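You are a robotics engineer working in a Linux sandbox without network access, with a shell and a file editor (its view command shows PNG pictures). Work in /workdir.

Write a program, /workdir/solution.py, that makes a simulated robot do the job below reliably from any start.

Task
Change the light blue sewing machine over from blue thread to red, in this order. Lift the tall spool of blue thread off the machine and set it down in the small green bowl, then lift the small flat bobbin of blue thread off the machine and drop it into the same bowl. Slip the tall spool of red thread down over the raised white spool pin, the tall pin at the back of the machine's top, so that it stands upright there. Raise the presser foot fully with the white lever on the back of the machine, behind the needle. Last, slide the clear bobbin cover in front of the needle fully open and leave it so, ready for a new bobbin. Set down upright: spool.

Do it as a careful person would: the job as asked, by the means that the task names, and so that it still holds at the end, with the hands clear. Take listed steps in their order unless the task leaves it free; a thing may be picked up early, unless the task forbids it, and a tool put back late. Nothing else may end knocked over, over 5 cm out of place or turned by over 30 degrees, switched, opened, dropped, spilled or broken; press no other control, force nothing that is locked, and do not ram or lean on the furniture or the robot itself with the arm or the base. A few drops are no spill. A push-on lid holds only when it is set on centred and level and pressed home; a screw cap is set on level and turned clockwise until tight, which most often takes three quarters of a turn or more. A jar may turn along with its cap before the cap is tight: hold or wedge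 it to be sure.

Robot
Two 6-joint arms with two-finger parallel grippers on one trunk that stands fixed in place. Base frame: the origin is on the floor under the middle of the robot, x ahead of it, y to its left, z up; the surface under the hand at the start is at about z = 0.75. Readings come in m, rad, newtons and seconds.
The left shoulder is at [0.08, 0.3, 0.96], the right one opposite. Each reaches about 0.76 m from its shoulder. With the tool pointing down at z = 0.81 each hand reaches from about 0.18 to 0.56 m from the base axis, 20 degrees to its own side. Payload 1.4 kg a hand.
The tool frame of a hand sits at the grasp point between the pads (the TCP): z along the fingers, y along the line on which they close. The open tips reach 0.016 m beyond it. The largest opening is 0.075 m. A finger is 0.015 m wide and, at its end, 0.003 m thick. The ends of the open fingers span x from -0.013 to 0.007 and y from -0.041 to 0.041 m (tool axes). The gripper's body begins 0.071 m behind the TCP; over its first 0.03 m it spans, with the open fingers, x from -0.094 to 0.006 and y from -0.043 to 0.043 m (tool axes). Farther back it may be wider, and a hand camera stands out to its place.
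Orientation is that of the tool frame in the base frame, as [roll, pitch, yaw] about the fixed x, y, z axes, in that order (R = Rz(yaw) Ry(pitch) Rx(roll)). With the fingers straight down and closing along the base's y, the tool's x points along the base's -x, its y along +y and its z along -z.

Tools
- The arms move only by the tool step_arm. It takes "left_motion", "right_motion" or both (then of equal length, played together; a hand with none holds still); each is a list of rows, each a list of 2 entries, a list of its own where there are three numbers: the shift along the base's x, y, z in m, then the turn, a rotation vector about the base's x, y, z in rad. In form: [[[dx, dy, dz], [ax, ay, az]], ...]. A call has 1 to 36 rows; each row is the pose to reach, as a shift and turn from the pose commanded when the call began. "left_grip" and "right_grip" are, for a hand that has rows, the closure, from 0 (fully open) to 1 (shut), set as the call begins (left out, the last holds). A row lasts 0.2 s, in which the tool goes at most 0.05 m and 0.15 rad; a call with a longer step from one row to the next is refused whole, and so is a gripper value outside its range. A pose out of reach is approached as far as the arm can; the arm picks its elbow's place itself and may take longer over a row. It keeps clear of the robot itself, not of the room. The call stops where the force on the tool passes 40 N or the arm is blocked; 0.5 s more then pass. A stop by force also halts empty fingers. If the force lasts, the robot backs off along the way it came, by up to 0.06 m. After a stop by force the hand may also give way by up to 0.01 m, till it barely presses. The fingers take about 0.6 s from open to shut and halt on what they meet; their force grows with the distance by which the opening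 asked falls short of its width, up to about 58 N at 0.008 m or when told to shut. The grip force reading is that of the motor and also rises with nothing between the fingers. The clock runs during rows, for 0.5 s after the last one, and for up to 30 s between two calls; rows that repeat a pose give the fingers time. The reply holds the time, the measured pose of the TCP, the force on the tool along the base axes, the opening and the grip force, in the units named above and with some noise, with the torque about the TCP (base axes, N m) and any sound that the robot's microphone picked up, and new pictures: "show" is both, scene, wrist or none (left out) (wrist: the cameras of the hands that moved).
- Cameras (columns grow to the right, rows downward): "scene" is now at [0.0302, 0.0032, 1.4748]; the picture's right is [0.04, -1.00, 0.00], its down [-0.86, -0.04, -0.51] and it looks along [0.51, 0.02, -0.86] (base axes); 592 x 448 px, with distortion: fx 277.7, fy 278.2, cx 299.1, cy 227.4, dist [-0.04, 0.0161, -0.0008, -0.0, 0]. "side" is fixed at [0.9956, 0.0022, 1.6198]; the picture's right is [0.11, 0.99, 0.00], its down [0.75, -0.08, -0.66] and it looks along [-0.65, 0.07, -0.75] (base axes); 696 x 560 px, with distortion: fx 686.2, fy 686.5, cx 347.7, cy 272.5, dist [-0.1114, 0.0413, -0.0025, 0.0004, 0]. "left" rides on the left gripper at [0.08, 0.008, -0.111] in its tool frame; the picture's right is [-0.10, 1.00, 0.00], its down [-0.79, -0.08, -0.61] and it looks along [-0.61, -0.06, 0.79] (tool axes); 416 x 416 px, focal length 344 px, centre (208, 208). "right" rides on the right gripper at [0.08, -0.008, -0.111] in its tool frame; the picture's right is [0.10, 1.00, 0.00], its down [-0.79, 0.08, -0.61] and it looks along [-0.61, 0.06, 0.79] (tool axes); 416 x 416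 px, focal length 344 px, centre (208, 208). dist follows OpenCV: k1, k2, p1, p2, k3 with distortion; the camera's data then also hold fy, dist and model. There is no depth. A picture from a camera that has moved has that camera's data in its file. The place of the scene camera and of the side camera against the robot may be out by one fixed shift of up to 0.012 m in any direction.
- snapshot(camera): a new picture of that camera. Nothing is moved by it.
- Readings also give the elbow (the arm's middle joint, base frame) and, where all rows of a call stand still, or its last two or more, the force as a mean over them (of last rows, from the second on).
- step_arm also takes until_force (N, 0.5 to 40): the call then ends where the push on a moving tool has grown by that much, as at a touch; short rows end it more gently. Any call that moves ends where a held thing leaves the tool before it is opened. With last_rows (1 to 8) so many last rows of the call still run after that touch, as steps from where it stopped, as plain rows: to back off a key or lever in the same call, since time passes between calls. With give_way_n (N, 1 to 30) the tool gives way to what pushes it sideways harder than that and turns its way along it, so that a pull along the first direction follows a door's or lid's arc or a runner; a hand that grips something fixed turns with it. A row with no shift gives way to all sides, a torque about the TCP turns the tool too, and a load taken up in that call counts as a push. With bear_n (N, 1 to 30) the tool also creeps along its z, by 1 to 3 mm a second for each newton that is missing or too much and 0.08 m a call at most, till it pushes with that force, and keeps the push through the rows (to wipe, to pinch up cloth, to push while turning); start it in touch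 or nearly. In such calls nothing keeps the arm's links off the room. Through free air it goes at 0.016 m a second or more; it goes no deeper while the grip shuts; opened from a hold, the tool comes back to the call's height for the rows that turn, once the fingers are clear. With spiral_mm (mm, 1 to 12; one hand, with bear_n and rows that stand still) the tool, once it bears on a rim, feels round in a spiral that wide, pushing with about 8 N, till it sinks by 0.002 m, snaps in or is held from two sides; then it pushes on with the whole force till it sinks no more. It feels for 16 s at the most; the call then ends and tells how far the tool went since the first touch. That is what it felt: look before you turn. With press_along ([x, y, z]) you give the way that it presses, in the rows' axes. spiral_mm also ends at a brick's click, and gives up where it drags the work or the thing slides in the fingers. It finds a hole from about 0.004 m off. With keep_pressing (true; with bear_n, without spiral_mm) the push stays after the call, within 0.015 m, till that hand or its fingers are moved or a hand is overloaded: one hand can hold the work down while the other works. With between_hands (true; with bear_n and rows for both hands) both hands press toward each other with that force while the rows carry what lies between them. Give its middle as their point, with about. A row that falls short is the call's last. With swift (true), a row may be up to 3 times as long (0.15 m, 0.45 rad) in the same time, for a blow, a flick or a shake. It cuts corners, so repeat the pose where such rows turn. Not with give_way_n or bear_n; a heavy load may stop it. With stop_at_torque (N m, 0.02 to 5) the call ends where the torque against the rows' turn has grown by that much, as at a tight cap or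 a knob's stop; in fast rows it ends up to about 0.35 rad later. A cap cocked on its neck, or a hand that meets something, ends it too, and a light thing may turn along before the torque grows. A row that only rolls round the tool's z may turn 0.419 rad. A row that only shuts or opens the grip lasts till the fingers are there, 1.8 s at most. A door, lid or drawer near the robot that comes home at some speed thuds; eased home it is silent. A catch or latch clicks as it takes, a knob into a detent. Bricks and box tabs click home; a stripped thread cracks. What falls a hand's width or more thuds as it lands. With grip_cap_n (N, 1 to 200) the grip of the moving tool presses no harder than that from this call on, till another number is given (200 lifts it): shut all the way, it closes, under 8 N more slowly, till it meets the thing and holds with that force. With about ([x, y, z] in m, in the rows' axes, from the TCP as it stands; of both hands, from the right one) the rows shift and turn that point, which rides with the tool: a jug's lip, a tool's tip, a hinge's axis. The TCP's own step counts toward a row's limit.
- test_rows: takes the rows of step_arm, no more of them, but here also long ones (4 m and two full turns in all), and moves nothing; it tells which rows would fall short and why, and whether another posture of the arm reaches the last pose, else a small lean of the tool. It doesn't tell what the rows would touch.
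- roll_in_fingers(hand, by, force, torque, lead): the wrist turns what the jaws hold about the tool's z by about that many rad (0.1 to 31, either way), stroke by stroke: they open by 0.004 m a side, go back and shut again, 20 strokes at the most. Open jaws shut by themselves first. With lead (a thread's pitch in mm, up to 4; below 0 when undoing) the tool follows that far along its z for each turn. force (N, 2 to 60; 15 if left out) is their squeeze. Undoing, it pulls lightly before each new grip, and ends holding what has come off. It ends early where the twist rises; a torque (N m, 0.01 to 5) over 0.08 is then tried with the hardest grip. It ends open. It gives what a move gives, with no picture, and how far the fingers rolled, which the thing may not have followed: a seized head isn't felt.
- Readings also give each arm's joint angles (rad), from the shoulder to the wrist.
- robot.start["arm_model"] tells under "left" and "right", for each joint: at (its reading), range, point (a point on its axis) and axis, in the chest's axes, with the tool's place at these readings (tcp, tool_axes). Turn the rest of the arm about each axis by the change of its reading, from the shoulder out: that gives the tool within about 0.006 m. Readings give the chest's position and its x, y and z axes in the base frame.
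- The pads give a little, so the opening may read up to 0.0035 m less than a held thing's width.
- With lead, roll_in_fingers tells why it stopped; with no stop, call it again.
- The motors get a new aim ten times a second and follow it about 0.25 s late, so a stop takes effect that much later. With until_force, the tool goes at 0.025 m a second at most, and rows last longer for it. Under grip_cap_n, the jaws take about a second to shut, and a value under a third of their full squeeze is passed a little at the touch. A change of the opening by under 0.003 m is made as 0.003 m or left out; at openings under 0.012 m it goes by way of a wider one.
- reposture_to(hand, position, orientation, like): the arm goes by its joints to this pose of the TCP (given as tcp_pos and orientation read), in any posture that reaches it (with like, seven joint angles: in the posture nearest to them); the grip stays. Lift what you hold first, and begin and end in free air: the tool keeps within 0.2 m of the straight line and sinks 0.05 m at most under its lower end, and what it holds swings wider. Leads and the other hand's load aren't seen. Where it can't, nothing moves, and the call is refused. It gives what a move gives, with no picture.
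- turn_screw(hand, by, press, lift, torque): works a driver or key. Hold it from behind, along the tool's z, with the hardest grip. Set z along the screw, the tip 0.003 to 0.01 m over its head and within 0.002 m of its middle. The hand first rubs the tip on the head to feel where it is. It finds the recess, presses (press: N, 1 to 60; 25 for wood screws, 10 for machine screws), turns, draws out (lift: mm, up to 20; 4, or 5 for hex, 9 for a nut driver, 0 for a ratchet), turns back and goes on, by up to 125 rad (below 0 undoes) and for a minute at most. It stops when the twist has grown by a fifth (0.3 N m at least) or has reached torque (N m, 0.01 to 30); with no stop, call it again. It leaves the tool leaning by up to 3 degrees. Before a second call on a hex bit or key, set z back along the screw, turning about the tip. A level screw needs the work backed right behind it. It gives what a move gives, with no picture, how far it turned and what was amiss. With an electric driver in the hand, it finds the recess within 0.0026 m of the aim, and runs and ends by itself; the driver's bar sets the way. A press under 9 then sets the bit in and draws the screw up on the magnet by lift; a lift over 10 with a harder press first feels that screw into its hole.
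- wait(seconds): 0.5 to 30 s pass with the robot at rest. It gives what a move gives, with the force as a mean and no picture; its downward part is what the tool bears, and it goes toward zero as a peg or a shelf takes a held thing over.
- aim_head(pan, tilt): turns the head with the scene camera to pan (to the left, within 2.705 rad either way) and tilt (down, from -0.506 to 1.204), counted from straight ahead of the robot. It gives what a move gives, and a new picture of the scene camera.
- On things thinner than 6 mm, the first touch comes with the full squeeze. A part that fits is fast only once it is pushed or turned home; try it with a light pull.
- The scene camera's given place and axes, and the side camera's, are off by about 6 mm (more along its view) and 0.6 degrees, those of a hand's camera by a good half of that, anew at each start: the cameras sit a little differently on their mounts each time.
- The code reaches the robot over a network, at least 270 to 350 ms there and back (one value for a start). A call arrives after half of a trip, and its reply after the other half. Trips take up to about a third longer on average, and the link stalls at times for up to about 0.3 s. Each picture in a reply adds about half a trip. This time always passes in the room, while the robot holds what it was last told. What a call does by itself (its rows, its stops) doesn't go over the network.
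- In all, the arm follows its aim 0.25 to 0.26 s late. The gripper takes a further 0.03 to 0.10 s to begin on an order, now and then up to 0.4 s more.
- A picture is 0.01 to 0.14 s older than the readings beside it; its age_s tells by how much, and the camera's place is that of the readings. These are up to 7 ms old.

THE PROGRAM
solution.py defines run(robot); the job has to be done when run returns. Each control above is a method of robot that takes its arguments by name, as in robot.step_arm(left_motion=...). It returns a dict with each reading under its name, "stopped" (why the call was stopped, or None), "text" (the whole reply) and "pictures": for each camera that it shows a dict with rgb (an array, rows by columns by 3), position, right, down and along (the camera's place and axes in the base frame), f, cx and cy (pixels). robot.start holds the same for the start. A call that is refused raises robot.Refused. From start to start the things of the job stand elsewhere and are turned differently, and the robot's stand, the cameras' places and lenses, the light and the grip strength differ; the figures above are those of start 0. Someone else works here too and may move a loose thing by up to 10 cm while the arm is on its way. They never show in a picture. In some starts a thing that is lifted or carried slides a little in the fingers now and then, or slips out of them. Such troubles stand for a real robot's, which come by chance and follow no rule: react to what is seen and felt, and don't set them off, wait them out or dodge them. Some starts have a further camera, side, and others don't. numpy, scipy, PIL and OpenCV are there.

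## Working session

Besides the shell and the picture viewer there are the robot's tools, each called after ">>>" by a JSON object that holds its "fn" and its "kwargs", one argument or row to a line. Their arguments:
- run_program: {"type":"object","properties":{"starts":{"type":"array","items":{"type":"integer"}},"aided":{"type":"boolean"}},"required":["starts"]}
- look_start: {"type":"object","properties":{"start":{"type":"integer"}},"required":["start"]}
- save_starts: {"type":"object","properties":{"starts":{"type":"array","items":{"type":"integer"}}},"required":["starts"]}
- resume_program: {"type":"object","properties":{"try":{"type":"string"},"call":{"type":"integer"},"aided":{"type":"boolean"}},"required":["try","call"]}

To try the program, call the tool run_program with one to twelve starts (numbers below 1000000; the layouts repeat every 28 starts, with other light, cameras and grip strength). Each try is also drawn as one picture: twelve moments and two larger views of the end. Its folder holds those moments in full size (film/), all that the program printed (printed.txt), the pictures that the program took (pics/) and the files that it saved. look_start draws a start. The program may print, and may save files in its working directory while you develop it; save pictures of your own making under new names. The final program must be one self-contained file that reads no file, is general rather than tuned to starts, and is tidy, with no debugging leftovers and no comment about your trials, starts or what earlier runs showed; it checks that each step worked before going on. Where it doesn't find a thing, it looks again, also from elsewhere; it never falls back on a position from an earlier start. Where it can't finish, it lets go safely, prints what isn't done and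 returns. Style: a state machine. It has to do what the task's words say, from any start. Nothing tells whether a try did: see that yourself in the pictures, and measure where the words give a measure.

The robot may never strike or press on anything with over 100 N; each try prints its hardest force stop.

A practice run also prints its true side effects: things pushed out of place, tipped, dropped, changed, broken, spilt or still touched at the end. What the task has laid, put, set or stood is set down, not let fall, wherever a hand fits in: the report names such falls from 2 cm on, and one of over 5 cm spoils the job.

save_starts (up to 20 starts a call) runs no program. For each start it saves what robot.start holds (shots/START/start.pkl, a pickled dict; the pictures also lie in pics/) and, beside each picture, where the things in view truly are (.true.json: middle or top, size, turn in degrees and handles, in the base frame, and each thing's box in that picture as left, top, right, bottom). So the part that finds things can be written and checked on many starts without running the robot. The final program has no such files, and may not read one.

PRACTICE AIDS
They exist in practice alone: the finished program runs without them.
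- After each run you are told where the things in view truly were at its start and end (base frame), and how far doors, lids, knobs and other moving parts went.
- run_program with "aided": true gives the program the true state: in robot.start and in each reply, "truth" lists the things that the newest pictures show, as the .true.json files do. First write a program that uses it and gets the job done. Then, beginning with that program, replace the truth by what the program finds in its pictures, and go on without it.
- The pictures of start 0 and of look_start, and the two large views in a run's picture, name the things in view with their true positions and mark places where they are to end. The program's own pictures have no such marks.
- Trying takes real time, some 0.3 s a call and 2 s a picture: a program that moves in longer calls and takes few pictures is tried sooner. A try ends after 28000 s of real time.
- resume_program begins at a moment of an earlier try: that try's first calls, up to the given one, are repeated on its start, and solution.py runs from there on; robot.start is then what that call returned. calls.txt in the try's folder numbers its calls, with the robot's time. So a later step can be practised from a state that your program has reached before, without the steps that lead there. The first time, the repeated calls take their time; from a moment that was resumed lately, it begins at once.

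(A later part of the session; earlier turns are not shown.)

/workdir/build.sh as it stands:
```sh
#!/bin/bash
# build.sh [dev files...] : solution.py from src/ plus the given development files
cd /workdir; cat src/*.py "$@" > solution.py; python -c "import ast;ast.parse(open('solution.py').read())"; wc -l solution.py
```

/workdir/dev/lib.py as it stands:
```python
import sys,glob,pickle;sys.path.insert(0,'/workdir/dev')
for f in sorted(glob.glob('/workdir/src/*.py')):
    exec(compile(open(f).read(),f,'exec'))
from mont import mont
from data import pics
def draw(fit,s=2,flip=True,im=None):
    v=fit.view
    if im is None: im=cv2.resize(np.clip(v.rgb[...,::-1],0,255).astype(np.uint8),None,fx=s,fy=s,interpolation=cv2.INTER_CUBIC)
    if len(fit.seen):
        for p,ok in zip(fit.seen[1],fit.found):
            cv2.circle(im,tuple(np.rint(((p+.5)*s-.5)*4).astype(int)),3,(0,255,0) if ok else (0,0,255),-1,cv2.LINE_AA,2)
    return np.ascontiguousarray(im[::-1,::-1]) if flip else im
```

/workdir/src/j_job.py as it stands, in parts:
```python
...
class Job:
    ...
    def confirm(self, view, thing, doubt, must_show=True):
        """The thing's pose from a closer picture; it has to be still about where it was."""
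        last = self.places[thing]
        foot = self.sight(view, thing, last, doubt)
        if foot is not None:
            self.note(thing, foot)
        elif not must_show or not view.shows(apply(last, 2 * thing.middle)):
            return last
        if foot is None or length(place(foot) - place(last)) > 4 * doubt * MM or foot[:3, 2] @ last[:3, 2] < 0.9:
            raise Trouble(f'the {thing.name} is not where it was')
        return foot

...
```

```bash
cd /workdir; cat dev/hook.py; cat dev/moved.py; cat dev/wev.py; cat src/c_models.py | sed -n 1,209p
```

```text
# ================= development only =================
import pickle, time, traceback
np.set_printoptions(linewidth=200, suppress=True, precision=1)
SC = np.r_[[1e3] * 3, [57.3] * 3]
LOG = []; FITS = []; VIEWS = []; JOB = []; T0 = time.time()
def N(): return '#%d' % (len(LOG) - 1)
def hp(T): return '%s h%.0f p%.0f' % (place(T) * 1e3, heading_of(T[:3, 2] - .5 * T[:3, 0]), -np.degrees(np.arcsin(T[2, 2])))
class Logged:
    def __init__(s, r): s._r = r; s.start = r.start; s.Refused = r.Refused; LOG.append(dict(name='start', kw={}, o=r.start))
    def __getattr__(s, n):
        def call(**kw):
            o = getattr(s._r, n)(**kw); LOG.append(dict(name=n, kw=kw, o=o))
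            if o.get('stopped'): print(' ', N(), 'stopped:', o['stopped'])
            for l in o.get('text', '').split('\n'):
                if l.startswith('heard'): print(' ', N(), l)
            return o
        return call
_fit_init = Fit.__init__
_refine = Fit._refine
def _ref(s, reach):
    index, _, pixels, normals, mix, by_twist = s._samples(3.0)
    keep = s.view.is_clear(pixels + 2 * normals) & s.view.is_clear(pixels - 2 * normals)
    s.pixels = pixels[keep]; _refine(s, reach)
Fit._refine = _ref
def _fit(s, *a, **k):
    _fit_init(s, *a, **k)
    FITS.append(dict(call=len(LOG) - 1, names=sorted(set(map(str, s.shape.name))), guess=s.guess, pose=s.pose, info=s.information, count=s.count, share=s.share,
                     pixels=s.pixels, found=s.found, camera=s.view.camera, cov=s.covariance, size=s.view.width))
Fit.__init__ = _fit
def last(): return '%d %.2f' % (FITS[-1]['count'], FITS[-1]['share'])
def wrap(owner, name, after=None, before=None):
    old = owner[name] if isinstance(owner, dict) else getattr(owner, name)
    def new(*a, **k):
        b = before(*a, **k) if before else None
        r = old(*a, **k)
        if after: after(r, b, *a, **k)
        return r
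    owner.__setitem__(name, new) if isinstance(owner, dict) else setattr(owner, name, new)
def _corr(g, before, s, view):
    g = view.anchored
    print(' ', N(), s.side[0], 'look', last(), 'ok' if g else 'BAD', 'moved', difference(s.tool, before) * SC, 'at', hp(s.tool))
    VIEWS.append(dict(call=len(LOG) - 1, side=s.side, camera=view.camera, tool=s.tool, q=s.q, good=g, fit=len(FITS) - 1, clear=view.clear.copy(), gap=s.gap, mount=s.camera,
                      held=s.held, errors=s.calibration.errors))
wrap(Arm, 'correct', _corr, lambda s, v: s.tool)
wrap(Arm, 'calibrate', lambda r, b, s: print('  offsets', s.side, np.degrees(s.calibration.errors[:6])))
wrap(Arm, 'glide', lambda r, b, s, T, *a, **k: print(' ', N(), 'glide miss', difference(s.tool, T) * SC, 'q3 %.2f' % s.q[2]))
wrap(Arm, 'set_gap', lambda r, b, s, *a, **k: print(' ', N(), 'gap %.1f' % (s.gap * 1e3)))
wrap(globals(), 'recognise', lambda r, b, v, thing, foot, d: print('    recognise', thing.name, last(), None if r is None else place(r) * 1e3, 'guess', place(foot) * 1e3, 'lying' * int(is_lying(foot))))
wrap(Job, 'feel_hold', lambda r, b, s, v: print('    hold', last(), pose_twist(inv(s.arm.taken) @ s.arm.held) * SC))
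wrap(Job, 'watch_hold', lambda r, b, s, v: print('    watch', last(), pose_twist(inv(s.arm.tool @ b) @ r) * SC), lambda s, v: s.arm.held)
TIPS = []
wrap(globals(), 'pin_tip', lambda r, *a: TIPS.append(np.round((r - PIN_TIP) * 1e3, 1).tolist()))
def _off(r, b, s):
    print('    => offset', r * 1e3, 'miss', (r + r[2] * s.arm.dip_way(place(s.arm.held))[0])[:2] * 1e3, 'kin', (place(s.arm.tool @ s.arm.held) - PIN_TIP) * 1e3, 'lean %.1f' % s.lean(),
          'fits', ['%d %.2f' % (f['count'], f['share']) for f in FITS[-3:]], TIPS[-2:], truths('spool pin'))
wrap(Job, 'offset_from_pin', _off)
wrap(globals(), 'area_beside', lambda r, *a: print('    blue in bowl %.0f' % (r * 1e6)))
wrap(globals(), 'opening', lambda r, *a: print('    opening', r, truths()))
def truths(*names):
    o = LOG[-1]['o']
    if not JOB or JOB[0].base is None: return []
    return [(t['name'], t.get('now')) for t in o.get('truth', []) if 'centre' in t and t['name'] in (names or ('presser foot lever', 'bobbin cover'))]
for _s in State:
    if _s is not State.END: wrap(Job, _s.name.lower(), None, lambda s, n=_s.name: (JOB.append(s), print('==', n, N(), 't=%.0f' % (time.time() - T0)) if n != 'NEXT_STEP' else None))
STRICT = 7
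def _strict(s):
    global STRICT
    STRICT -= 1
    if STRICT < 0: raise SystemError('dev stop')
wrap(Job, 'recover', None, _strict)
_run = run
def run(robot):
    import sys; out, sys.stdout = sys.stdout, open('out.txt', 'w')
    try: _run(Logged(robot))
    except SystemError: print('DEV STOP')
    except Exception: traceback.print_exc(file=sys.stdout)
    finally: pickle.dump(dict(log=LOG, fits=FITS, views=VIEWS, base=JOB[0].base if JOB else None), open('log.pkl', 'wb')); sys.stdout.close(); sys.stdout = out; print(''.join(l for l in open('out.txt') if l[0] not in ' =' and l[:4] != 'Done')[-700:])

# fake: the bowl (with the spool) was moved while the arm is on its way
STEPS = STEPS[:3]
_carry = Job.carry; MOVED = []
def _c(s):
    r = _carry(s)
    if r in (State.DROP_IN_BOWL, State.STAND_IN_BOWL) and r not in MOVED:
        MOVED.append(r); k = int(s.robot.start['pictures']['scene']['rgb'].sum()) + len(MOVED)
        d = (40 + k % 55) * MM * level(k * 37 % 360)
        if place(s.places[BOWL])[0] + d[0] > -0.29 or place(s.places[BOWL])[0] + d[0] < -0.40: d[0] *= 0.2
        s.note(BOWL, shifted(s.places[BOWL], d)); print('MOVED', d * 1e3)
    return r
Job.carry = _c
from show import *
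import itertools
np.set_printoptions(linewidth=220, suppress=True, precision=1)
def mk(o): v=View(o['pic']);v.clear=o['clear'].copy();v.camera=o['camera'];return v
def tile(o,T,half=20,out=240,dots=None):
    v=mk(o);pt=apply(T,mm(0,0,12));u=v.project(pt);h=half*MM/length(pt)*344
    A=np.array([[-2*h/out,0,u[0]+h],[0,-2*h/out,u[1]+h]])
    im=cv2.warpAffine(o['pic']['rgb'][...,::-1].copy(),A,(out,out),flags=cv2.INTER_CUBIC|cv2.WARP_INVERSE_MAP)
    for P,col in dots or ():
        pts=np.concatenate([r*fan(UP,3)+z*UP for r,z in ((13,0),)]+[])*MM
        eye=place(inv(P));a=unit(np.cross(UP,eye))
        pts=np.array([s*r*a+z*UP for s in(-1,1) for r,z in((13,0),(13,3),(11.8,8),(11.8,14),(11.8,20),(11.8,26))])*MM
        for px in v.project(apply(P,pts)): cv2.circle(im,tuple(np.rint((u+h-px)*out/2/h*4).astype(int)),4,col,-1,cv2.LINE_AA,2)
    return im
# ---------------------------------------------------------------- the things

class Machine(Shape):
    """The sewing machine's outline and markings, without the parts of it that hide one another."""

    BODY = [(56.8, 30, 3), (58.4, 235.8, 11.2), (-196.9, 235.8, 13.6), (-197.4, 150.7, 59.3), (-187.5, 125.9, 14.3),
            (-110.8, 125.9, 8.9), (-109.5, 161.8, 14.5), (-29.7, 161.8, 17.5), (-29.7, 67, 21.3), (-213.7, 67, 4),
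            (-213.7, 25.2, 17.8), (-105.9, 25.2, 1), (-105.9, 30, 1)]
    BASE = [(59.6, 2.8, 2.5), (59.6, 40.4, 3), (-107.4, 40.4, 3), (-107.4, 12.7, 1), (-207.5, 12.7, 3),
            (-207.5, 2.8, 2.5)]
    SCREWS = [(-173.1, 199.5), (-63, 199.5), (36.9, 199.5), (16.4, 89.6), (-163.5, 45.4)]
    FRONT, REAR, BASE_FRONT, BASE_REAR = -78.9, 18.9, -82.4, 22.4
    DIAL, DIAL_RADIUS = np.array([-77.2, -92.5, 197.9]), 24.8
    AIR, IN_BODY, IN_BASE, IN_DIAL = range(4)

    def __init__(self):
        super().__init__()
        self.slab('body', LESS_BLUE, self.BODY, self.front, self.REAR,
                  lambda p: np.where((p[:, 2] < 80) & (p[:, 0] < 0), 4.2, 5.5))
        self.slab('base', WARMER, self.BASE, lambda p: np.full(len(p), self.BASE_FRONT), self.BASE_REAR,
                  lambda p: np.full(len(p), 2.0))
        for y, face in ((self.FRONT, -BACK), (self.REAR, BACK)):
            self.mark('joint', LIGHTER, along((-102, y, 40.8), (50, y, 40.8), 2), UP, face)
        for x, z in self.SCREWS:
            self.disc('screw', BLUER, (x, self.REAR, z), BACK, 2.8)
        for name, mix, face, y, (x0, x1, z0, z1) in (('label', BLUER, BACK, 19.2, (-10.4, 39.6, 118.4, 140.6)),
                                                     ('slot', LIGHTER, BACK, 18.9, (-153.9, -144.3, 139.4, 161.5)),
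                                                     ('plate', LIGHTER, -BACK, -79.1, (-43.2, 47.5, 186.5, 208.4))):
            self.panel(name, mix, [(x0, y, z0), (x1, y, z0), (x1, y, z1), (x0, y, z1)], face)
        self.rim('dial', BLUER, self.DIAL, -BACK, self.DIAL_RADIUS)
        self.rim('dial', BLUER, self.DIAL + 12.6 * BACK, BACK, self.DIAL_RADIUS)
        self.disc('well', LIGHTER, (-148.3, -52, 64.2), UP, 12.3)
        self.done()
        self.section = np.zeros((320, 300), np.uint8)
        for kind, profile in ((self.IN_BODY, self.BODY), (self.IN_BASE, self.BASE)):
            cv2.fillPoly(self.section, [np.int32(np.rint(rounded_outline(profile)[0][:, [2, 0]] + [0, 230]))], kind)

    def front(self, p):
        return self.FRONT + 0.4 * np.maximum(169.2 - p[:, 2], 0) * ((p[:, 0] < -90) & (p[:, 2] > 100))

    def solid(self, points):
        """Which part of the machine each point lies in."""
        p = points.reshape(-1, 3) / MM
        x, y, z = p.T
        kind = self.section[np.clip(np.rint(x + 230).astype(int), 0, 319), np.clip(np.rint(z).astype(int), 0, 299)]
        kind = kind * np.where(kind == self.IN_BODY, (y > self.front(p)) & (y < self.REAR),
                               (y > self.BASE_FRONT) & (y < self.BASE_REAR))
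        in_dial = np.hypot(x - self.DIAL[0], z - self.DIAL[2]) < self.DIAL_RADIUS - 1
        kind[in_dial & (y > self.DIAL[1] + 2) & (y < self.FRONT)] = self.IN_DIAL
        return kind.reshape(points.shape[:-1])

    def hides(self, points, eye):
        ray = np.arange(6, 280, 6)[:, None] * MM * unit(eye - points)[:, None]
        return self.solid(points[:, None] + ray).any(1)

    def edges(self, eye):
        index, points, out, mix = super().edges(eye)
        name, painted = self.name[index], self.painted[index]
        off = np.where(painted[:, None], 4 * self.face1[index] + np.outer(name == 'joint', 2 * UP), 1.5 * out)
        start = points + off * MM
        hidden = self.hides(start, eye) | (self.solid(start) != self.AIR) & (name != 'dial') & ~painted
        behind = self.solid(start[:, None] - np.arange(6, 280, 6)[:, None] * MM * unit(eye - points)[:, None])
        behind = behind[np.arange(len(index)), (behind != self.AIR).argmax(1)] * ~painted
        mix = np.where((name == 'body') & (behind == self.IN_BASE), DARKER, mix)
        faint = np.where(name == 'body', np.isin(behind, (self.IN_BODY, self.IN_DIAL)),
                         (name == 'base') & ((behind != self.AIR) | (points[:, 2] < 5 * MM)))
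        keep = ~hidden & ~faint
        return index[keep], points[keep], out[keep], mix[keep]


MACHINE = Machine()

# A finger's outline as the hand camera sees it, in the tool frame, with y counted outward from the pad.
FINGER_OUTLINE = np.array([(-43.6, 0, -39.8), (-31, 0, -20.8), (-17.3, 0, 1), (-4.6, 0, 15.2), (6.3, 0, 15.2),
                           (6.3, 2.7, 15.2), (8.9, 5.9, -15.1), (8.9, 19.2, -46.8)])


def on_finger(points, side, gap):
    return (np.asarray(points, float) + [0, gap / MM / 2, 0]) * [1, side, 1]


def fingers_shape(gap):
    shape = Shape()
    for side in (-1, 1):
        corners = on_finger(FINGER_OUTLINE, side, gap)
        outwards = [(-1, 0, .5)] * 3 + [-side * BACK, UP, side * BACK, side * BACK]
        for a, b, outward in zip(corners, corners[1:], outwards):
            shape.line('finger', LIGHTER, a, b, outward, (.6, 0, -.8))
    return shape.done()


TOP, MIDDLE = 236 * MM, mm(-80, -30, 164)
PIN, PIN_TIP = pose(mm(-0.7, 0.1, 236)), mm(-0.7, 0.1, 280.2)
WINDER = pose(mm(19.2, -23.1, 240))
KNOB = pose(mm(41, -19.7, 236))
THREAD_GUIDE = (-150, -118), (-12, 10), (236, 252)
BOWL_FLOOR = 7 * MM
BOWL_WALL = np.array([(0, 4), (24, 4), (40, 11), (52, 26), (58, 44)], float)
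BOWL_OUTSIDE = np.array([(28, 4), (40, 9), (49, 17), (55, 27), (58.5, 38), (59.3, 44.5), (58, 46), (55, 46)])


def pin_shape(mix):
    shape = Shape(grazing=0.08)
    shape.rod('shaft', mix, 4 * UP, 34 * UP, 2.2)
    shape.rod('cap', mix, 37 * UP, 43.3 * UP, 2.7)
    shape.rim('cap', ANY_CHANGE, 44.3 * UP, UP, 2.0)
    shape.disc('seat', LIGHTER, 0.3 * UP, UP, 5.9)
    return shape.done()


def lever_shape():
    """The lever's paddle, without the end that joins the stem."""
    shape = Shape()
    shape.block('paddle', ANY_CHANGE, pose(mm(0, 32.2, -19.3)) @ turned(-37, ALONG), (8.3, 8.2, 2.6), 1.0)
    shape.parts = [part for part in shape.parts if part[0][:, 1].max() > 32 * MM]
    return shape.done()


def lip_shape():
    shape = Shape()
    shape.block('lip', ANY_CHANGE, pose(mm(0, 0, -2.4)), (20.2, 1.4, 2.35), 0.3)
    return shape.done()


# A moving part: its pose when shut, the twist that opens it, and how its surroundings may differ from it.
Part = namedtuple('Part', 'shape shut travel mixes')
LEVER = Part(lever_shape(), pose(mm(-149, 16, 150)), np.r_[0, 0, 0, 55 * DEGREE * ALONG], [BLUER])
COVER = Part(lip_shape(), pose(mm(-147.3, -80.5, 66.4)), np.r_[-34 * MM * BACK, 0, 0, 0], [LIGHTER, BLUER])
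BLUISH_PIN, PLAIN_PIN = pin_shape(LESS_BLUE), pin_shape(ANY_CHANGE)
FINGERTIP = mm(6.3, 0, 15.2)


class Thing:
    """A loose, round thing. Its frame lies in the middle of its foot. `profile` outlines its coloured part in mm."""

    def __init__(self, name, colour, shape, profile, radius, height):
        self.name, self.colour, self.shape = name, colour, shape.done()
        self.radius, self.height, self.middle = radius * MM, height * MM, height * MM / 2 * UP
        self.skin = np.concatenate([r * fan(UP, 5) + z * UP for r, z in profile]) * MM
        self.rests = [pose()]

    def patch(self, eye):
        """Points that span the coloured part as it shows from `eye`."""
        return self.skin

    def solid(self, foot):
        return post(foot, self.radius / MM, self.height / MM)


class Bowl(Thing):
    def __init__(self):
        shape = Shape()
        shape.lathe('wall', ANY_CHANGE, BOWL_OUTSIDE)
        super().__init__('bowl', 'green', shape, BOWL_OUTSIDE, 60, 46)

    def solid(self, foot):
        return dish(foot)


class Winding(Shape):
    """The outline of the thread on a reel. The flange that is nearer to the eye covers a part of it."""

    def __init__(self, mix, wound, low, high, radius, bore):
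        super().__init__(grazing=0.08)
        self.ends, self.reach = mm(low, high), radius * MM
        self.rod('side', mix, (low + 0.7) * UP, (high - 0.7) * UP, wound)
        for height, outward in ((low, -UP), (high, UP)):
            self.band('end', mix, height * UP, outward, wound)
            self.band('flange', mix, height * UP, outward, radius)
        if bore:
            self.disc('underside', LIGHTER, (0, 0, 0), -UP, bore)
            self.rim('underside', ANY_CHANGE, (0, 0, 0), -UP, radius)

    def edges(self, eye):
        index, points, out, mix = super().edges(eye)
        height = np.clip(eye[2], *self.ends)
        passing = points + (eye - points) * ((height - points[:, 2]) / (eye[2] - points[:, 2]))[:, None]
        shows = np.select([self.name[index] == 'flange', self.name[index] == 'underside'],
                          [np.isclose(points[:, 2], height), eye[2] < 0], length(passing[:, :2]) > self.reach)
        return index[shows], points[shows], out[shows], mix[shows]


class Reel(Thing):
    """Thread wound between two flanges. It stands on one of them or lies on its side.

    Each of its `holds` gives a height on its axis and how far beyond the TCP that point lies in the fingers.
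    """

    def __init__(self, name, colour, wound, low, high, radius, height, bore, opening, spin, pitches, holds):
        shape = Winding({'blue': LESS_NAVY, 'red': LESS_RED}[colour], wound, low, high, radius, bore)
        super().__init__(name, colour, shape, [(wound, low), (wound, high)], radius, height)
        lying = pose(self.radius * UP) @ turned(90, BACK) @ pose(-self.middle)
        self.rests += list(turned(np.arange(0, 180, 15)) @ lying)
        self.opening, self.spins = opening * MM, turned(np.arange(0, 360, spin))
        pitch, level_held, depth = np.array([(pitch, *hold) for pitch in pitches for hold in holds], float).T
        self.grips = hand_pose(np.outer(level_held * MM, UP), 0, pitch) @ pose(np.outer(-depth * MM, UP) - MM * ALONG)
        self.insecurity = (depth / 8) ** 2 + np.maximum(depth - 11, 0)

    def patch(self, eye):
        return self.skin[dot(unit(self.skin * [1, 1, 0]), unit(eye - self.skin)) > -0.1]


BOWL = Bowl()
BOBBIN = Reel('blue bobbin', 'blue', 8.85, 1.5, 9.9, 10, 11.5, None, 34, 5, range(0, 90, 6),
              [(7.5, 6), (10, 6), (7, 9), (9.5, 9), (8, 11)])
BLUE_SPOOL, RED_SPOOL = (Reel(f'{colour} spool', colour, 11.8, 3.1, 41.1, 13, 44, 4, 44, 10,
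                              [*range(0, 24, 4), 24, 25, 26, 27, 28, 30, *range(33, 62, 4)],
                              [(22, 7), (28, 0), (34, 0), (36, 6), (39, 10), (42, 14)]) for colour in ('blue', 'red'))
```

```bash
cd /workdir; cat dev/show.py | head -40; cat > /tmp/t.py <<'EOF'
import re,glob
import numpy as np
rows=[]
for f in sorted(glob.glob('/workdir/runs/03[0-9]_start*/out.txt')):
    st=None
    for l in open(f):
        if l.startswith('=='): st=l.split()[1]
        m=re.match(r'\s+recognise bowl (\d+) ([\d.]+) \[(.*?)\] guess \[(.*?)\]',l)
        if m and st in('STAND_IN_BOWL','DROP_IN_BOWL'):
            a=np.array(m[3].split(),float);b=np.array(m[4].split(),float)
            rows.append((int(m[1]),float(m[2]),np.linalg.norm(a-b),f.split('/')[-2],st))
print(len(rows))
d=np.array([r[2] for r in rows]);s=np.array([r[1] for r in rows])
print(np.percentile(d,[50,90,95,99]),np.percentile(s,[1,5,10,50]))
for r in rows:
    if r[2]>4 or r[1]<0.66: print(r)
EOF
python /tmp/t.py
```

```text
from lib import *
import os
def load(run):
    run,_,st=str(run).partition('s');d=sorted(glob.glob(f'/workdir/runs/{int(run):03d}_start{st or "*"}'))[0];return pickle.load(open(d+'/log.pkl','rb'))
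def picture(D,call):
    o=D['log'][call]['o'];return list(o['pictures'].items())[0]
def overlay(D,call,s=1.5,fits=True):
    c,p=picture(D,call);im=cv2.resize(p['rgb'][...,::-1],None,fx=s,fy=s,interpolation=cv2.INTER_CUBIC)
    for f in D['fits'] if fits else ():
        if f['call']==call and f['size']==p['rgb'].shape[1]:
            for px,ok in zip(f['pixels'],f['found']): cv2.circle(im,tuple(np.rint(((px+.5)*s-.5)*4).astype(int)),3,(0,255,0) if ok else (0,0,255),-1,cv2.LINE_AA,2)
    return np.ascontiguousarray(im[::-1,::-1]) if c in('left','right') else im
if __name__=='__main__':
    D=load(sys.argv[1]);calls=[i for i,e in enumerate(D['log']) if i and e['o'].get('pictures')]
    a=sys.argv[2] if len(sys.argv)>2 else ':'
    if ':' in a:
        lo,hi=a.split(':');calls=[c for c in calls if int(lo or 0)<=c<=int(hi or 1e9)]
    else: calls=list(map(int,a.split(',')))
    s=float(sys.argv[3]) if len(sys.argv)>3 else 1
    print(calls)
    mont([overlay(D,c,s*(416/picture(D,c)[1]['rgb'].shape[1]),len(sys.argv)<5) for c in calls],'/tmp/m.png',max(1,min(len(calls),int(1700/416/s))),1,labels=calls)
def crop(D,call,pt,half,out=400,fits=False):
    V=[v for v in D['views'] if v['call']==call][0];c,p=picture(D,call);v=View(p)
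    u=v.project(apply(inv(V['camera']),pt));d=length(apply(inv(V['camera']),pt));h=half*MM/d*344
    A=np.array([[-2*h/out,0,u[0]+h],[0,-2*h/out,u[1]+h]])
    im=cv2.warpAffine(p['rgb'][...,::-1].copy(),A,(out,out),flags=cv2.INTER_CUBIC|cv2.WARP_INVERSE_MAP)
    for f in D['fits'] if fits else ():
        if f['call']==call:
            for px,ok in zip(f['pixels'],f['found']): cv2.circle(im,tuple(np.rint((u+h-px)*out/2/h*4).astype(int)),4,(0,255,0) if ok else (0,0,255),-1,cv2.LINE_AA,2)
    return im
def getview(D,call):
    V=[v for v in D['views'] if v['call']==call][0];v=View(picture(D,call)[1]);v.clear=V['clear'].copy();v.camera=V['camera'];return v
def ortho(D,call,origin,ex,ey,w,h,s=6,grid_=10):
    "picture rectified onto a plane (mm); origin is the lower left corner"
    v=getview(D,call);a,b=np.meshgrid(np.arange(w*s)/s,h-np.arange(h*s)/s)
    P=(np.array(origin)+a[...,None]*np.array(ex)+b[...,None]*np.array(ey))*MM
    u=v.project(apply(inv(v.camera),P.reshape(-1,3))).reshape(h*s,w*s,2).astype(np.float32)
    im=cv2.remap(v.rgb[...,::-1].astype(np.uint8),u,None,cv2.INTER_CUBIC)
    for k in range(0,w,grid_):
        for l in range(0,h,grid_): cv2.circle(im,(k*s,(h-l)*s),1,(0,0,255),-1)
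130
[2.13773536 4.11004612 4.90503531 9.55389881] [0.6258 0.6745 0.71   0.805 ]
(74, 0.66, np.float64(5.300943312279433), '033_start116', 'DROP_IN_BOWL')
(67, 0.88, np.float64(5.203844732503078), '033_start91', 'STAND_IN_BOWL')
(64, 0.8, np.float64(4.0730823708832515), '033_start96', 'STAND_IN_BOWL')
(72, 0.75, np.float64(4.026164427839457), '034_start100', 'DROP_IN_BOWL')
(86, 0.77, np.float64(4.2532340636273505), '034_start101', 'DROP_IN_BOWL')
(65, 0.84, np.float64(4.003748243833553), '034_start106', 'STAND_IN_BOWL')
(63, 0.62, np.float64(3.8418745424597165), '034_start144', 'DROP_IN_BOWL')
(84, 0.75, np.float64(4.516635916254463), '034_start172', 'DROP_IN_BOWL')
(78, 0.7, np.float64(4.197618372363054), '034_start200', 'DROP_IN_BOWL')
(60, 0.78, np.float64(4.102438299353186), '035_start114', 'STAND_IN_BOWL')
(87, 0.75, np.float64(4.178516483155266), '038_start117', 'STAND_IN_BOWL')
(91, 0.81, np.float64(4.539823785126455), '038_start128', 'DROP_IN_BOWL')
(58, 0.65, np.float64(7.665507158694724), '039_start119', 'STAND_IN_BOWL')
(39, 0.61, np.float64(8.587199776411401), '039_start120', 'STAND_IN_BOWL')
(91, 0.78, np.float64(9.780593029055026), '039_start121', 'STAND_IN_BOWL')
(80, 0.89, np.float64(8.9988888202933), '039_start121', 'DROP_IN_BOWL')
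(59, 0.78, np.float64(11.220516922138646), '039_start122', 'STAND_IN_BOWL')
(65, 0.64, np.float64(4.369210454990681), '039_start122', 'DROP_IN_BOWL')
```

```bash
cd /workdir; cat > /tmp/t.py <<'EOF'
import re,glob
import numpy as np
rows=[]
for f in sorted(glob.glob('/workdir/runs/03[0-9]_start*/out.txt')):
    st=None
    for l in open(f):
        if l.startswith('=='): st=l.split()[1];k=0
        m=re.match(r'\s+recognise (.*?) (\d+) ([\d.]+) \[(.*?)\] guess \[(.*?)\]',l)
        if m and st in('GRASP',):
            a=np.array(m[4].split(),float);b=np.array(m[5].split(),float);k+=1
            rows.append((m[1],k,int(m[2]),float(m[3]),round(float(np.linalg.norm(a-b)),1),f.split('/')[-2]))
for first in (1,0):
    R=[r for r in rows if (r[1]==1)==first]
    d=np.array([r[4] for r in R]);print(len(R),np.percentile(d,[50,90,95,99]))
    for r in R:
        if r[4]>(7 if first else 4.5): print(r)
EOF
python /tmp/t.py; cat src/g_arm.py
```

```text
212 [1.5   3.88  5.045 7.034]
('blue spool', 1, 67, 0.8, 7.1, '032_start69')
('red spool', 1, 33, 0.69, 11.9, '034_start103')
('red spool', 1, 83, 0.97, 10.5, '038_start137')
365 [0.7   1.76  2.48  3.508]
# ---------------------------------------------------------------- an arm

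class Trouble(Exception):
    """A step could not be carried out."""


class Arm:
    """Moves one arm in the machine's frame, and looks through its camera."""

    LAG = np.array([6, 12, 9, 5, 5, 5]) * 1e-3       # by so much each joint trails its command
    PLAY = np.array([2.8, 0, 0, 0, 0, 0]) * 1e-3     # the first joint has no weight on it to take up its play
    SHAKE = np.outer([.75, -.65, .55, -.45, .37, -.28, .15, 0], [10, 35, -28, 25, 18, 18]) * 1e-3
    SHOULDER, PLANAR = np.eye(6)[1], np.eye(6)[1:4]
    SETTLING = 0.6 * DEGREE                          # the most that a link's deflection changes in a row
    OPEN, SPAN = 75 * MM, 0.58                       # the widest gap; the wrist's farthest distance from the shoulder

    def __init__(self, robot, side):
        self.robot, self.side = robot, side
        start = robot.start
        self.chain = Chain(start['arm_model'][side], pose(start['chest position'], np.transpose(start['chest axes'])))
        self.q = self.chain.rest
        self._read(start)
        self.command = self.reading
        self.calibration = self.room = self.other = None
        self.load = None                             # the thing in the hand
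        self.taken = self.held = None                # its pose in the tool frame, at first and as last seen
        parked = hand_pose((0.28, 0.3 if side == 'left' else -0.3, 1.05), 0, 50)
        self.parked = self.chain.solve(parked, self.chain.rest)[0]
        view = View(start['pictures'][side])
        guess = inv(view.camera) @ self.reading
        fit = Fit(view, fingers_shape(self.gap), guess, carried(spread([2, 2, 4], 0.2), inv(guess)))
        self.camera = inv(fit.pose if fit.share > 0.5 else guess)

    def move_in(self, room, base, other):
        self.room, self.calibration, self.other = room, Calibration(self.chain, base), other

    @property
    def tool(self):
        return self.calibration.tool(self.q)

    @property
    def shoulder(self):
        return self.calibration.joints(self.q)[1]

    def _read(self, reply):
        value = lambda name: np.array(reply[f'{self.side}_{name}'], float)
        self.reading = pose(value('tcp_pos'), Rotation.from_euler('xyz', value('orientation')).as_matrix())
        self.motors = self.chain.sharpened(value('joint angles')[self.chain.used], self.reading)
        self.q = np.clip(self.q, self.motors - self.PLAY, self.motors + self.PLAY)
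        self.gap = float(value('finger_gap'))

    # ------------------------------------------------------------ moving

    def _send(self, commands, **options):
        rows = difference(commands, self.command)
        reply = self.robot.step_arm(**{f'{self.side}_motion': rows.reshape(-1, 2, 3).tolist()}, **options)
        self._read(reply)
        self.command = self.reading if reply['stopped'] else commands[-1]
        if self.load and not self.spans(self.load):
            lost, self.load = self.load, None
            raise Trouble(f'the {lost.name} slipped out of the fingers')
        return reply

    def _play(self, commands):
        """Send the commanded poses in rows that are short enough. Tells whether nothing stopped the arm."""
        rows = [self.command]
        for command in commands:
            count = self._rows_for(rows[-1], command, 45 * MM, 0.14)
            rows += list(between(rows[-1], command, np.arange(1, count + 1) / count))
        return not any(self._send(np.array(rows[i:i + 36]))['stopped'] for i in range(1, len(rows), 36))

    @staticmethod
    def _rows_for(A, B, shift, turn):
        step = difference(A, B)
        return int(max(length(step[:3]) / shift, length(step[3:]) / turn)) + 1

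    def follow(self, postures, afresh=False):
        """Go through the postures, one a row, leading each joint by its lag. Tells whether nothing stopped the arm."""
        postures = self._unhurried(postures)
        lag = self.chain.solve(self.command, self.q, limited=False)[0] - self.q
        lag = np.clip(lag, -self.LAG, self.LAG) if afresh else lag
        leads = []
        for step in np.diff(np.r_[[self.q], postures], axis=0):
            way = np.sign(step) * (np.abs(step) > 3e-4)
            ahead = np.maximum(way * lag, -self.LAG)
            lag = np.where(way, way * np.maximum(ahead, np.minimum(ahead + 2 * np.abs(step), self.LAG)), lag)
            leads.append(lag)
        came_from = postures[np.abs(postures[:, 0] - postures[-1, 0]) > 3 * self.PLAY[0]]
        self.q = came_from[-1] if len(came_from) else self.q
        return self._play(self.chain.forward(postures + leads)[0][[*range(len(leads)), -1]])

    def _unhurried(self, postures):
        """The same way with rows put in wherever the links would not settle as fast as the motors move."""
        if self.calibration is None:
            return postures
        way = np.r_[[self.q], postures]
        counts = np.abs(np.diff(self.calibration.deflection(way), axis=0)).max(1) // self.SETTLING + 1
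        return np.concatenate([np.linspace(a, b, int(n) + 1)[1:] for a, b, n in zip(way, postures, counts)])

    def sweep(self, start, end):
        """Postures on the joints' straight way, a row apart."""
        tools = self.chain.forward(np.linspace(start, end, 5))[0]
        steps = difference(tools[1:], tools[:-1])
        count = int(4 * max(length(steps[:, :3]).max() / (32 * MM), length(steps[:, 3:]).max() / 0.11)) + 1
        return np.linspace(start, end, count + 1)[1:]

    def settle(self, goal):
        """Shake the joints free of their friction, ever more gently, so that they come to rest at a posture nearby."""
        if self._play(self.chain.forward(goal + self.SHAKE)[0]):
            self.q, self.command = self.motors, between(self.command, self.reading, [0.6])[0]

    def travel(self, goal, margin=25 * MM):
        """Go to a posture, round whatever is in the way."""
        for _ in range(3):
            stops = [self.q, *self._route(goal, margin), goal]
            way = [self.sweep(a, b) for a, b in zip(stops, stops[1:]) if length(a - b) > 1e-6]
            if not way or self.follow(np.concatenate(way), afresh=True):
                return
        raise Trouble(f'the {self.side} arm is stopped on its way')

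    def park(self):
        if np.abs(self.q - self.parked).max() > 0.05:
            if self.room:
                self.travel(self.parked)
            else:
                self.follow(self.sweep(self.q, self.parked))

    def go(self, target, margin=20 * MM):
        """Travel to a pose in free air and come to rest there."""
        goal = self.posture_for(target)
        self.travel(goal, margin)
        self.settle(goal)

    def glide(self, target, step=8 * MM, afresh=False):
        """Go straight to a pose, by `step` a row, as far as the arm reaches."""
        for _ in range(2):
            count = self._rows_for(self.tool, target, step, step / 0.15)
            way = between(self.tool, target, np.arange(1, count + 1) / count)
            postures = self.calibration.solve(way, self.q)[0]
            postures = postures[self.calibration.slack(postures) > -0.08]
            if not len(postures) or self.follow(postures, afresh):
                return
        raise Trouble(f'the {self.side} hand is stopped')

    def lower(self, target, within):
        """Come down on a pose from above, until the hand is within that height of it or bears on something."""
        height = np.inf
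        for _ in range(4):
            last, height = height, (place(self.tool) - place(target))[2]
            if height < within or last - height < 0.5 * MM:
                break
            self.glide(target, 3 * MM)
        return (place(self.tool) - place(target))[2]

    def dip_way(self, point):
        """How a point on the hand moves, for each metre that it sinks, when the shoulder alone lowers the arm."""
        moved = apply(self.calibration.tool(self.q + 1e-3 * self.SHOULDER), point) - apply(self.tool, point)
        return moved / -moved[2], 1e-3 / -moved[2]

    def dip(self, point, depth):
        """Lower a point on the hand by the shoulder alone; the other joints stay where their friction holds them."""
        height = apply(self.tool, point)[2] - depth
        for _ in range(3):
            depth = apply(self.tool, point)[2] - height
            if depth > 1.5 * MM:
                steps = np.linspace(0, depth, int(depth / (2.5 * MM)) + 2)[1:]
                self.follow(self.q + np.outer(steps * self.dip_way(point)[1], self.SHOULDER))

    def sink(self, target):
        """Take the load toward a pose within the arm's own plane; the joints that would swing it aside stay at rest."""
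        foot, weights = self.tool @ self.held, np.repeat([1, 0.03], 3)
        moves = difference(self.calibration.tool(self.q + 1e-3 * self.PLANAR) @ self.held, foot) / 1e-3
        step = np.linalg.lstsq((moves * weights).T, difference(target, foot) * weights, rcond=None)[0] @ self.PLANAR
        self.follow(self.q + np.outer(np.linspace(0.25, 1, 4), step))

    def shove(self, shift, step=4 * MM):
        """Shift the command, whether the hand can follow or not: the soft joints turn what it lacks into a push."""
        count = int(length(shift) / step) + 1
        shift = axes(self.calibration.base).T @ shift
        return self._play(shifted(self.command, np.outer(np.r_[np.arange(1, count + 1) / count, 1], shift)))

    def push(self, shift, spare):
        """Move the hand against whatever resists, with the command running ahead by no more than `spare`."""
        way, goal, left = unit(shift), place(self.tool) + shift, length(shift) + spare
        while left > MM and (goal - place(self.tool)) @ way > 0:
            step = min(max((goal - place(self.tool)) @ way, 4 * MM), left)
            self.shove(step * way)
            left -= step

    def set_gap(self, gap, **options):
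        closure = float(np.clip(1 - gap / self.OPEN, 0, 1))
        self._send(self.command[None], **{f'{self.side}_grip': closure}, **options)

    def spans(self, thing):
        """Whether the fingers stand as far apart as the thing is wide."""
        return -5 * MM < self.gap - 2 * thing.radius < 4 * MM

    def let_go(self, gap):
        self.load = None
        self.set_gap(gap)

    # ------------------------------------------------------------ planning

    def posture_for(self, target):
        for start in (self.q, self.chain.rest):
            q, reached = self.calibration.solve(target, start)
            if reached:
                return q
        raise Trouble(f'the place is out of the {self.side} arm\'s reach')

    def _balls(self, q, gaps):
        centres, radii = hand_balls(gaps, self.camera)
        links, link_radii = arm_balls(self.calibration.joints(q))
        return np.concatenate([apply(self.calibration.tool(q), centres), links], -2), np.r_[radii, link_radii]

    def _bulk(self, q):
        """Centres and radii of a few balls that hold the forearm and the hand with room to spare."""
        links, radii = arm_balls(self.calibration.joints(q))
        hand = apply(self.calibration.tool(q), [mm(0, 0, -15), mm(-40, 0, -85), mm(-40, 0, -150), place(self.camera)])
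        return np.concatenate([links, hand], -2), np.r_[radii + 10 * MM, mm(50, 70, 50, 30)]

    def clearances(self, q):
        """At each posture, the least distance of the arm and its load from each solid and from the other arm."""
        centres, radii = self._balls(q, [self.gap])
        if self.load:
            axis = np.outer([0.2, 0.5, 0.8], 2 * self.load.middle)
            centres = np.concatenate([centres, apply(self.calibration.tool(q) @ self.held, axis)], -2)
            radii = np.r_[radii, np.full(3, 1.1 * self.load.radius)]
        (mine, my_radii), (others, other_radii) = self._bulk(q), self.other._bulk(self.other.q)
        apart = (length(mine[..., None, :] - others) - other_radii - my_radii[:, None]).min((-1, -2))
        return np.concatenate([self.room.clearances(centres, radii), apart[..., None]], -1)

    def is_cramped(self):
        return self.room.clearances(*self._balls(self.q, [self.gap]), ['clutter']).min() < 15 * MM

    def rate(self, tools, gaps, ignore=(), margin=3 * MM):
        """The cost of working through each row of tool poses; infinite where the arm cannot reach or does not fit."""
        cost = np.full(tools.shape[:-3], np.inf)
        wrists, cameras = apply(tools, mm(0, 0, -185)), place(tools @ self.camera)
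        left = np.array(((length(wrists - self.shoulder) < self.SPAN) & (cameras[..., 2] > 0)).all(-1))
        if left.any():
            q, reached = self.calibration.solve(tools[left], self.chain.rest)
            left[left], q = reached.all(-1), q[reached.all(-1)]
        if left.any():
            clear = np.concatenate([self.room.clearances(*self._balls(some, gaps), (*ignore, 'clutter')).min((-1, -2))
                                    for some in np.array_split(q, len(q) // 100 + 1)])
            tight = 0.15 / (self.calibration.slack(q).min(-1) + 0.02) + 2.5 / np.maximum(clear / margin - 0.6, 0.4)
            cost[left] = np.where(clear > margin, tight, np.inf)
        return cost

    def _is_free(self, start, end, margin):
        """Whether the joints' straight way keeps `margin` clear of each solid, or as clear as its ends do."""
        tools = self.chain.forward(np.array([start, end]))[0]
        way = np.linspace(start, end, self._rows_for(*tools, 12 * MM, 0.06) + 2)
        clear = self.clearances(way)
        gone = np.r_[0, np.cumsum(length(np.diff(place(self.chain.forward(way)[0]), axis=0)))][:, None]
        eased = np.minimum(clear[0] + 0.15 * gone, clear[-1] + 0.15 * (gone[-1] - gone))
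        return np.all(clear >= np.minimum(margin, eased - 2 * MM))

    def _route(self, goal, margin):
        """Postures to go by: none if the way is free, or else the cheapest of some raised and drawn-back ones."""
        if self._is_free(self.q, goal, margin):
            return []
        vias = []
        for end, q in zip(self.calibration.tool(np.array([self.q, goal])), (self.q, goal)):
            rise, retreat, aside = grid((0, 40, 100, 180, 280), (0, 50, 120, 200), (-80, 0, 80)) * MM
            backward = -unit((end[:3, 2] - 0.3 * end[:3, 0]) * [1, 1, 0])
            shifts = np.outer(rise, UP) + np.outer(retreat, backward) + np.outer(aside, np.cross(UP, backward))
            postures, reached = self.calibration.solve(shifted(end, shifts), q)
            postures = np.r_[postures[reached], [self.parked]]
            vias.append([q] + list(postures[self.clearances(postures).min(-1) > margin]))
        cost = lambda *way: length(np.diff(way, axis=0) * [2, 2, 1.5, 1, 1, 0.5]).sum()
        known = {}

        def is_free(a, b):
            key = a.tobytes() + b.tobytes()
            if key not in known:
                known[key] = self._is_free(a, b, margin)
            return known[key]
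        for a, b in sorted(itertools.product(*vias), key=lambda via: cost(self.q, *via, goal)):
            if len(known) < 500 and is_free(self.q, a) and is_free(b, goal) and is_free(a, b):
                return [a, b]
        raise Trouble(f'the {self.side} arm finds no free way')

    # ------------------------------------------------------------ looking

    def picture(self, beside_other=False):
        """A picture taken at rest, without the hand itself and, if asked, without the other hand."""
        view = View(self._send(self.command[None], show='wrist')['pictures'][self.side])
        view.camera = self.tool @ self.camera
        for hull in hand_hulls(self.gap):
            view.hide(apply(self.tool, hull), 2)
        for hull in hand_hulls(self.other.gap) + [camera_hull(self.other.camera)] if beside_other else ():
            view.hide(apply(self.other.tool, hull), 4)
        return view

    def correct(self, view):
        """Fit the machine in a picture just taken and, if the fit is good, learn from it."""
        doubt = carried(2 * self.calibration.doubt(self.q) + spread(0.7, 0.15), self.tool)
        fit = Fit(view, MACHINE, inv(view.camera), doubt)
        if fit.count >= 40 and fit.share > 0.55:
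            tool = inv(self.camera @ fit.pose)
            noise = np.linalg.inv(fit.information + np.linalg.inv(spread(50, 10)))
            self.calibration.learn(self.q, tool, carried(noise, inv(tool)))
            view.camera, view.anchored = self.tool @ self.camera, True

    def look(self, beside_other=False):
        view = self.picture(beside_other)
        self.correct(view)
        return view

    def face(self, point, heading, elevation, distance, margin=30 * MM, below=10, roll=0):
        """Bring the camera as near as it can to this view of a point, `below` degrees under the picture's middle."""
        swing, rise, farther = grid(range(-60, 61, 10), range(-21, 31, 7), (-40, 0, 40, 90, 150, 230))
        drawn_back = pose(-np.outer(distance + farther * MM, UP))
        sights = hand_pose(point, heading + swing, elevation + rise, roll) @ drawn_back
        tools = sights @ turned(90) @ turned(-below, ALONG) @ inv(self.camera)
        cost = (swing / 15) ** 2 + (rise / 10) ** 2 + (farther / 50) ** 2
        cost += self.rate(tools[:, None], [self.gap], ('plate', 'mast'), margin)
        if not MACHINE.solid(point):
            cost[MACHINE.hides(np.tile(point, (len(cost), 1)), place(sights))] = np.inf
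        for best in np.argsort(cost)[:np.isfinite(cost).sum()]:
            if self.clearances(self.posture_for(tools[best])).min() > 25 * MM:
                return self.go(tools[best], 25 * MM)
        raise Trouble(f'the {self.side} arm finds no place to look from')

    def bearing(self, point):
        return heading_of(point - self.shoulder)

    def calibrate(self):
        """Look at the machine from several sides, from far off at first. Tells whether enough of the views served."""
        outward = np.sign(self.bearing(MIDDLE) + (20 if self.side == 'right' else -20))
        for swing, elevation, distance, roll in ((5, 28, 420, 0), (35, 18, 340, 12), (-10, 35, 340, -12),
                                                 (15, 8, 300, 0), (25, 30, 400, 0), (0, 15, 380, 8)):
            count = len(self.calibration.postures)
            if count < 4:
                self.face(MIDDLE, self.bearing(MIDDLE) + outward * swing, elevation, distance * MM,
                          (90, 55, 45, 40)[count] * MM, 3, roll)
                self.look()
        return len(self.calibration.postures) >= 3
```

```bash
cd /workdir; sed -i 's/> 4 \* doubt \* MM or foot/> 3 * doubt * MM or foot/' src/j_job.py; grep -n "3 \* doubt" src/j_job.py; ./build.sh dev/hook.py
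```

```text
141:        if foot is None or length(place(foot) - place(last)) > 3 * doubt * MM or foot[:3, 2] @ last[:3, 2] < 0.9:
2070 solution.py
```

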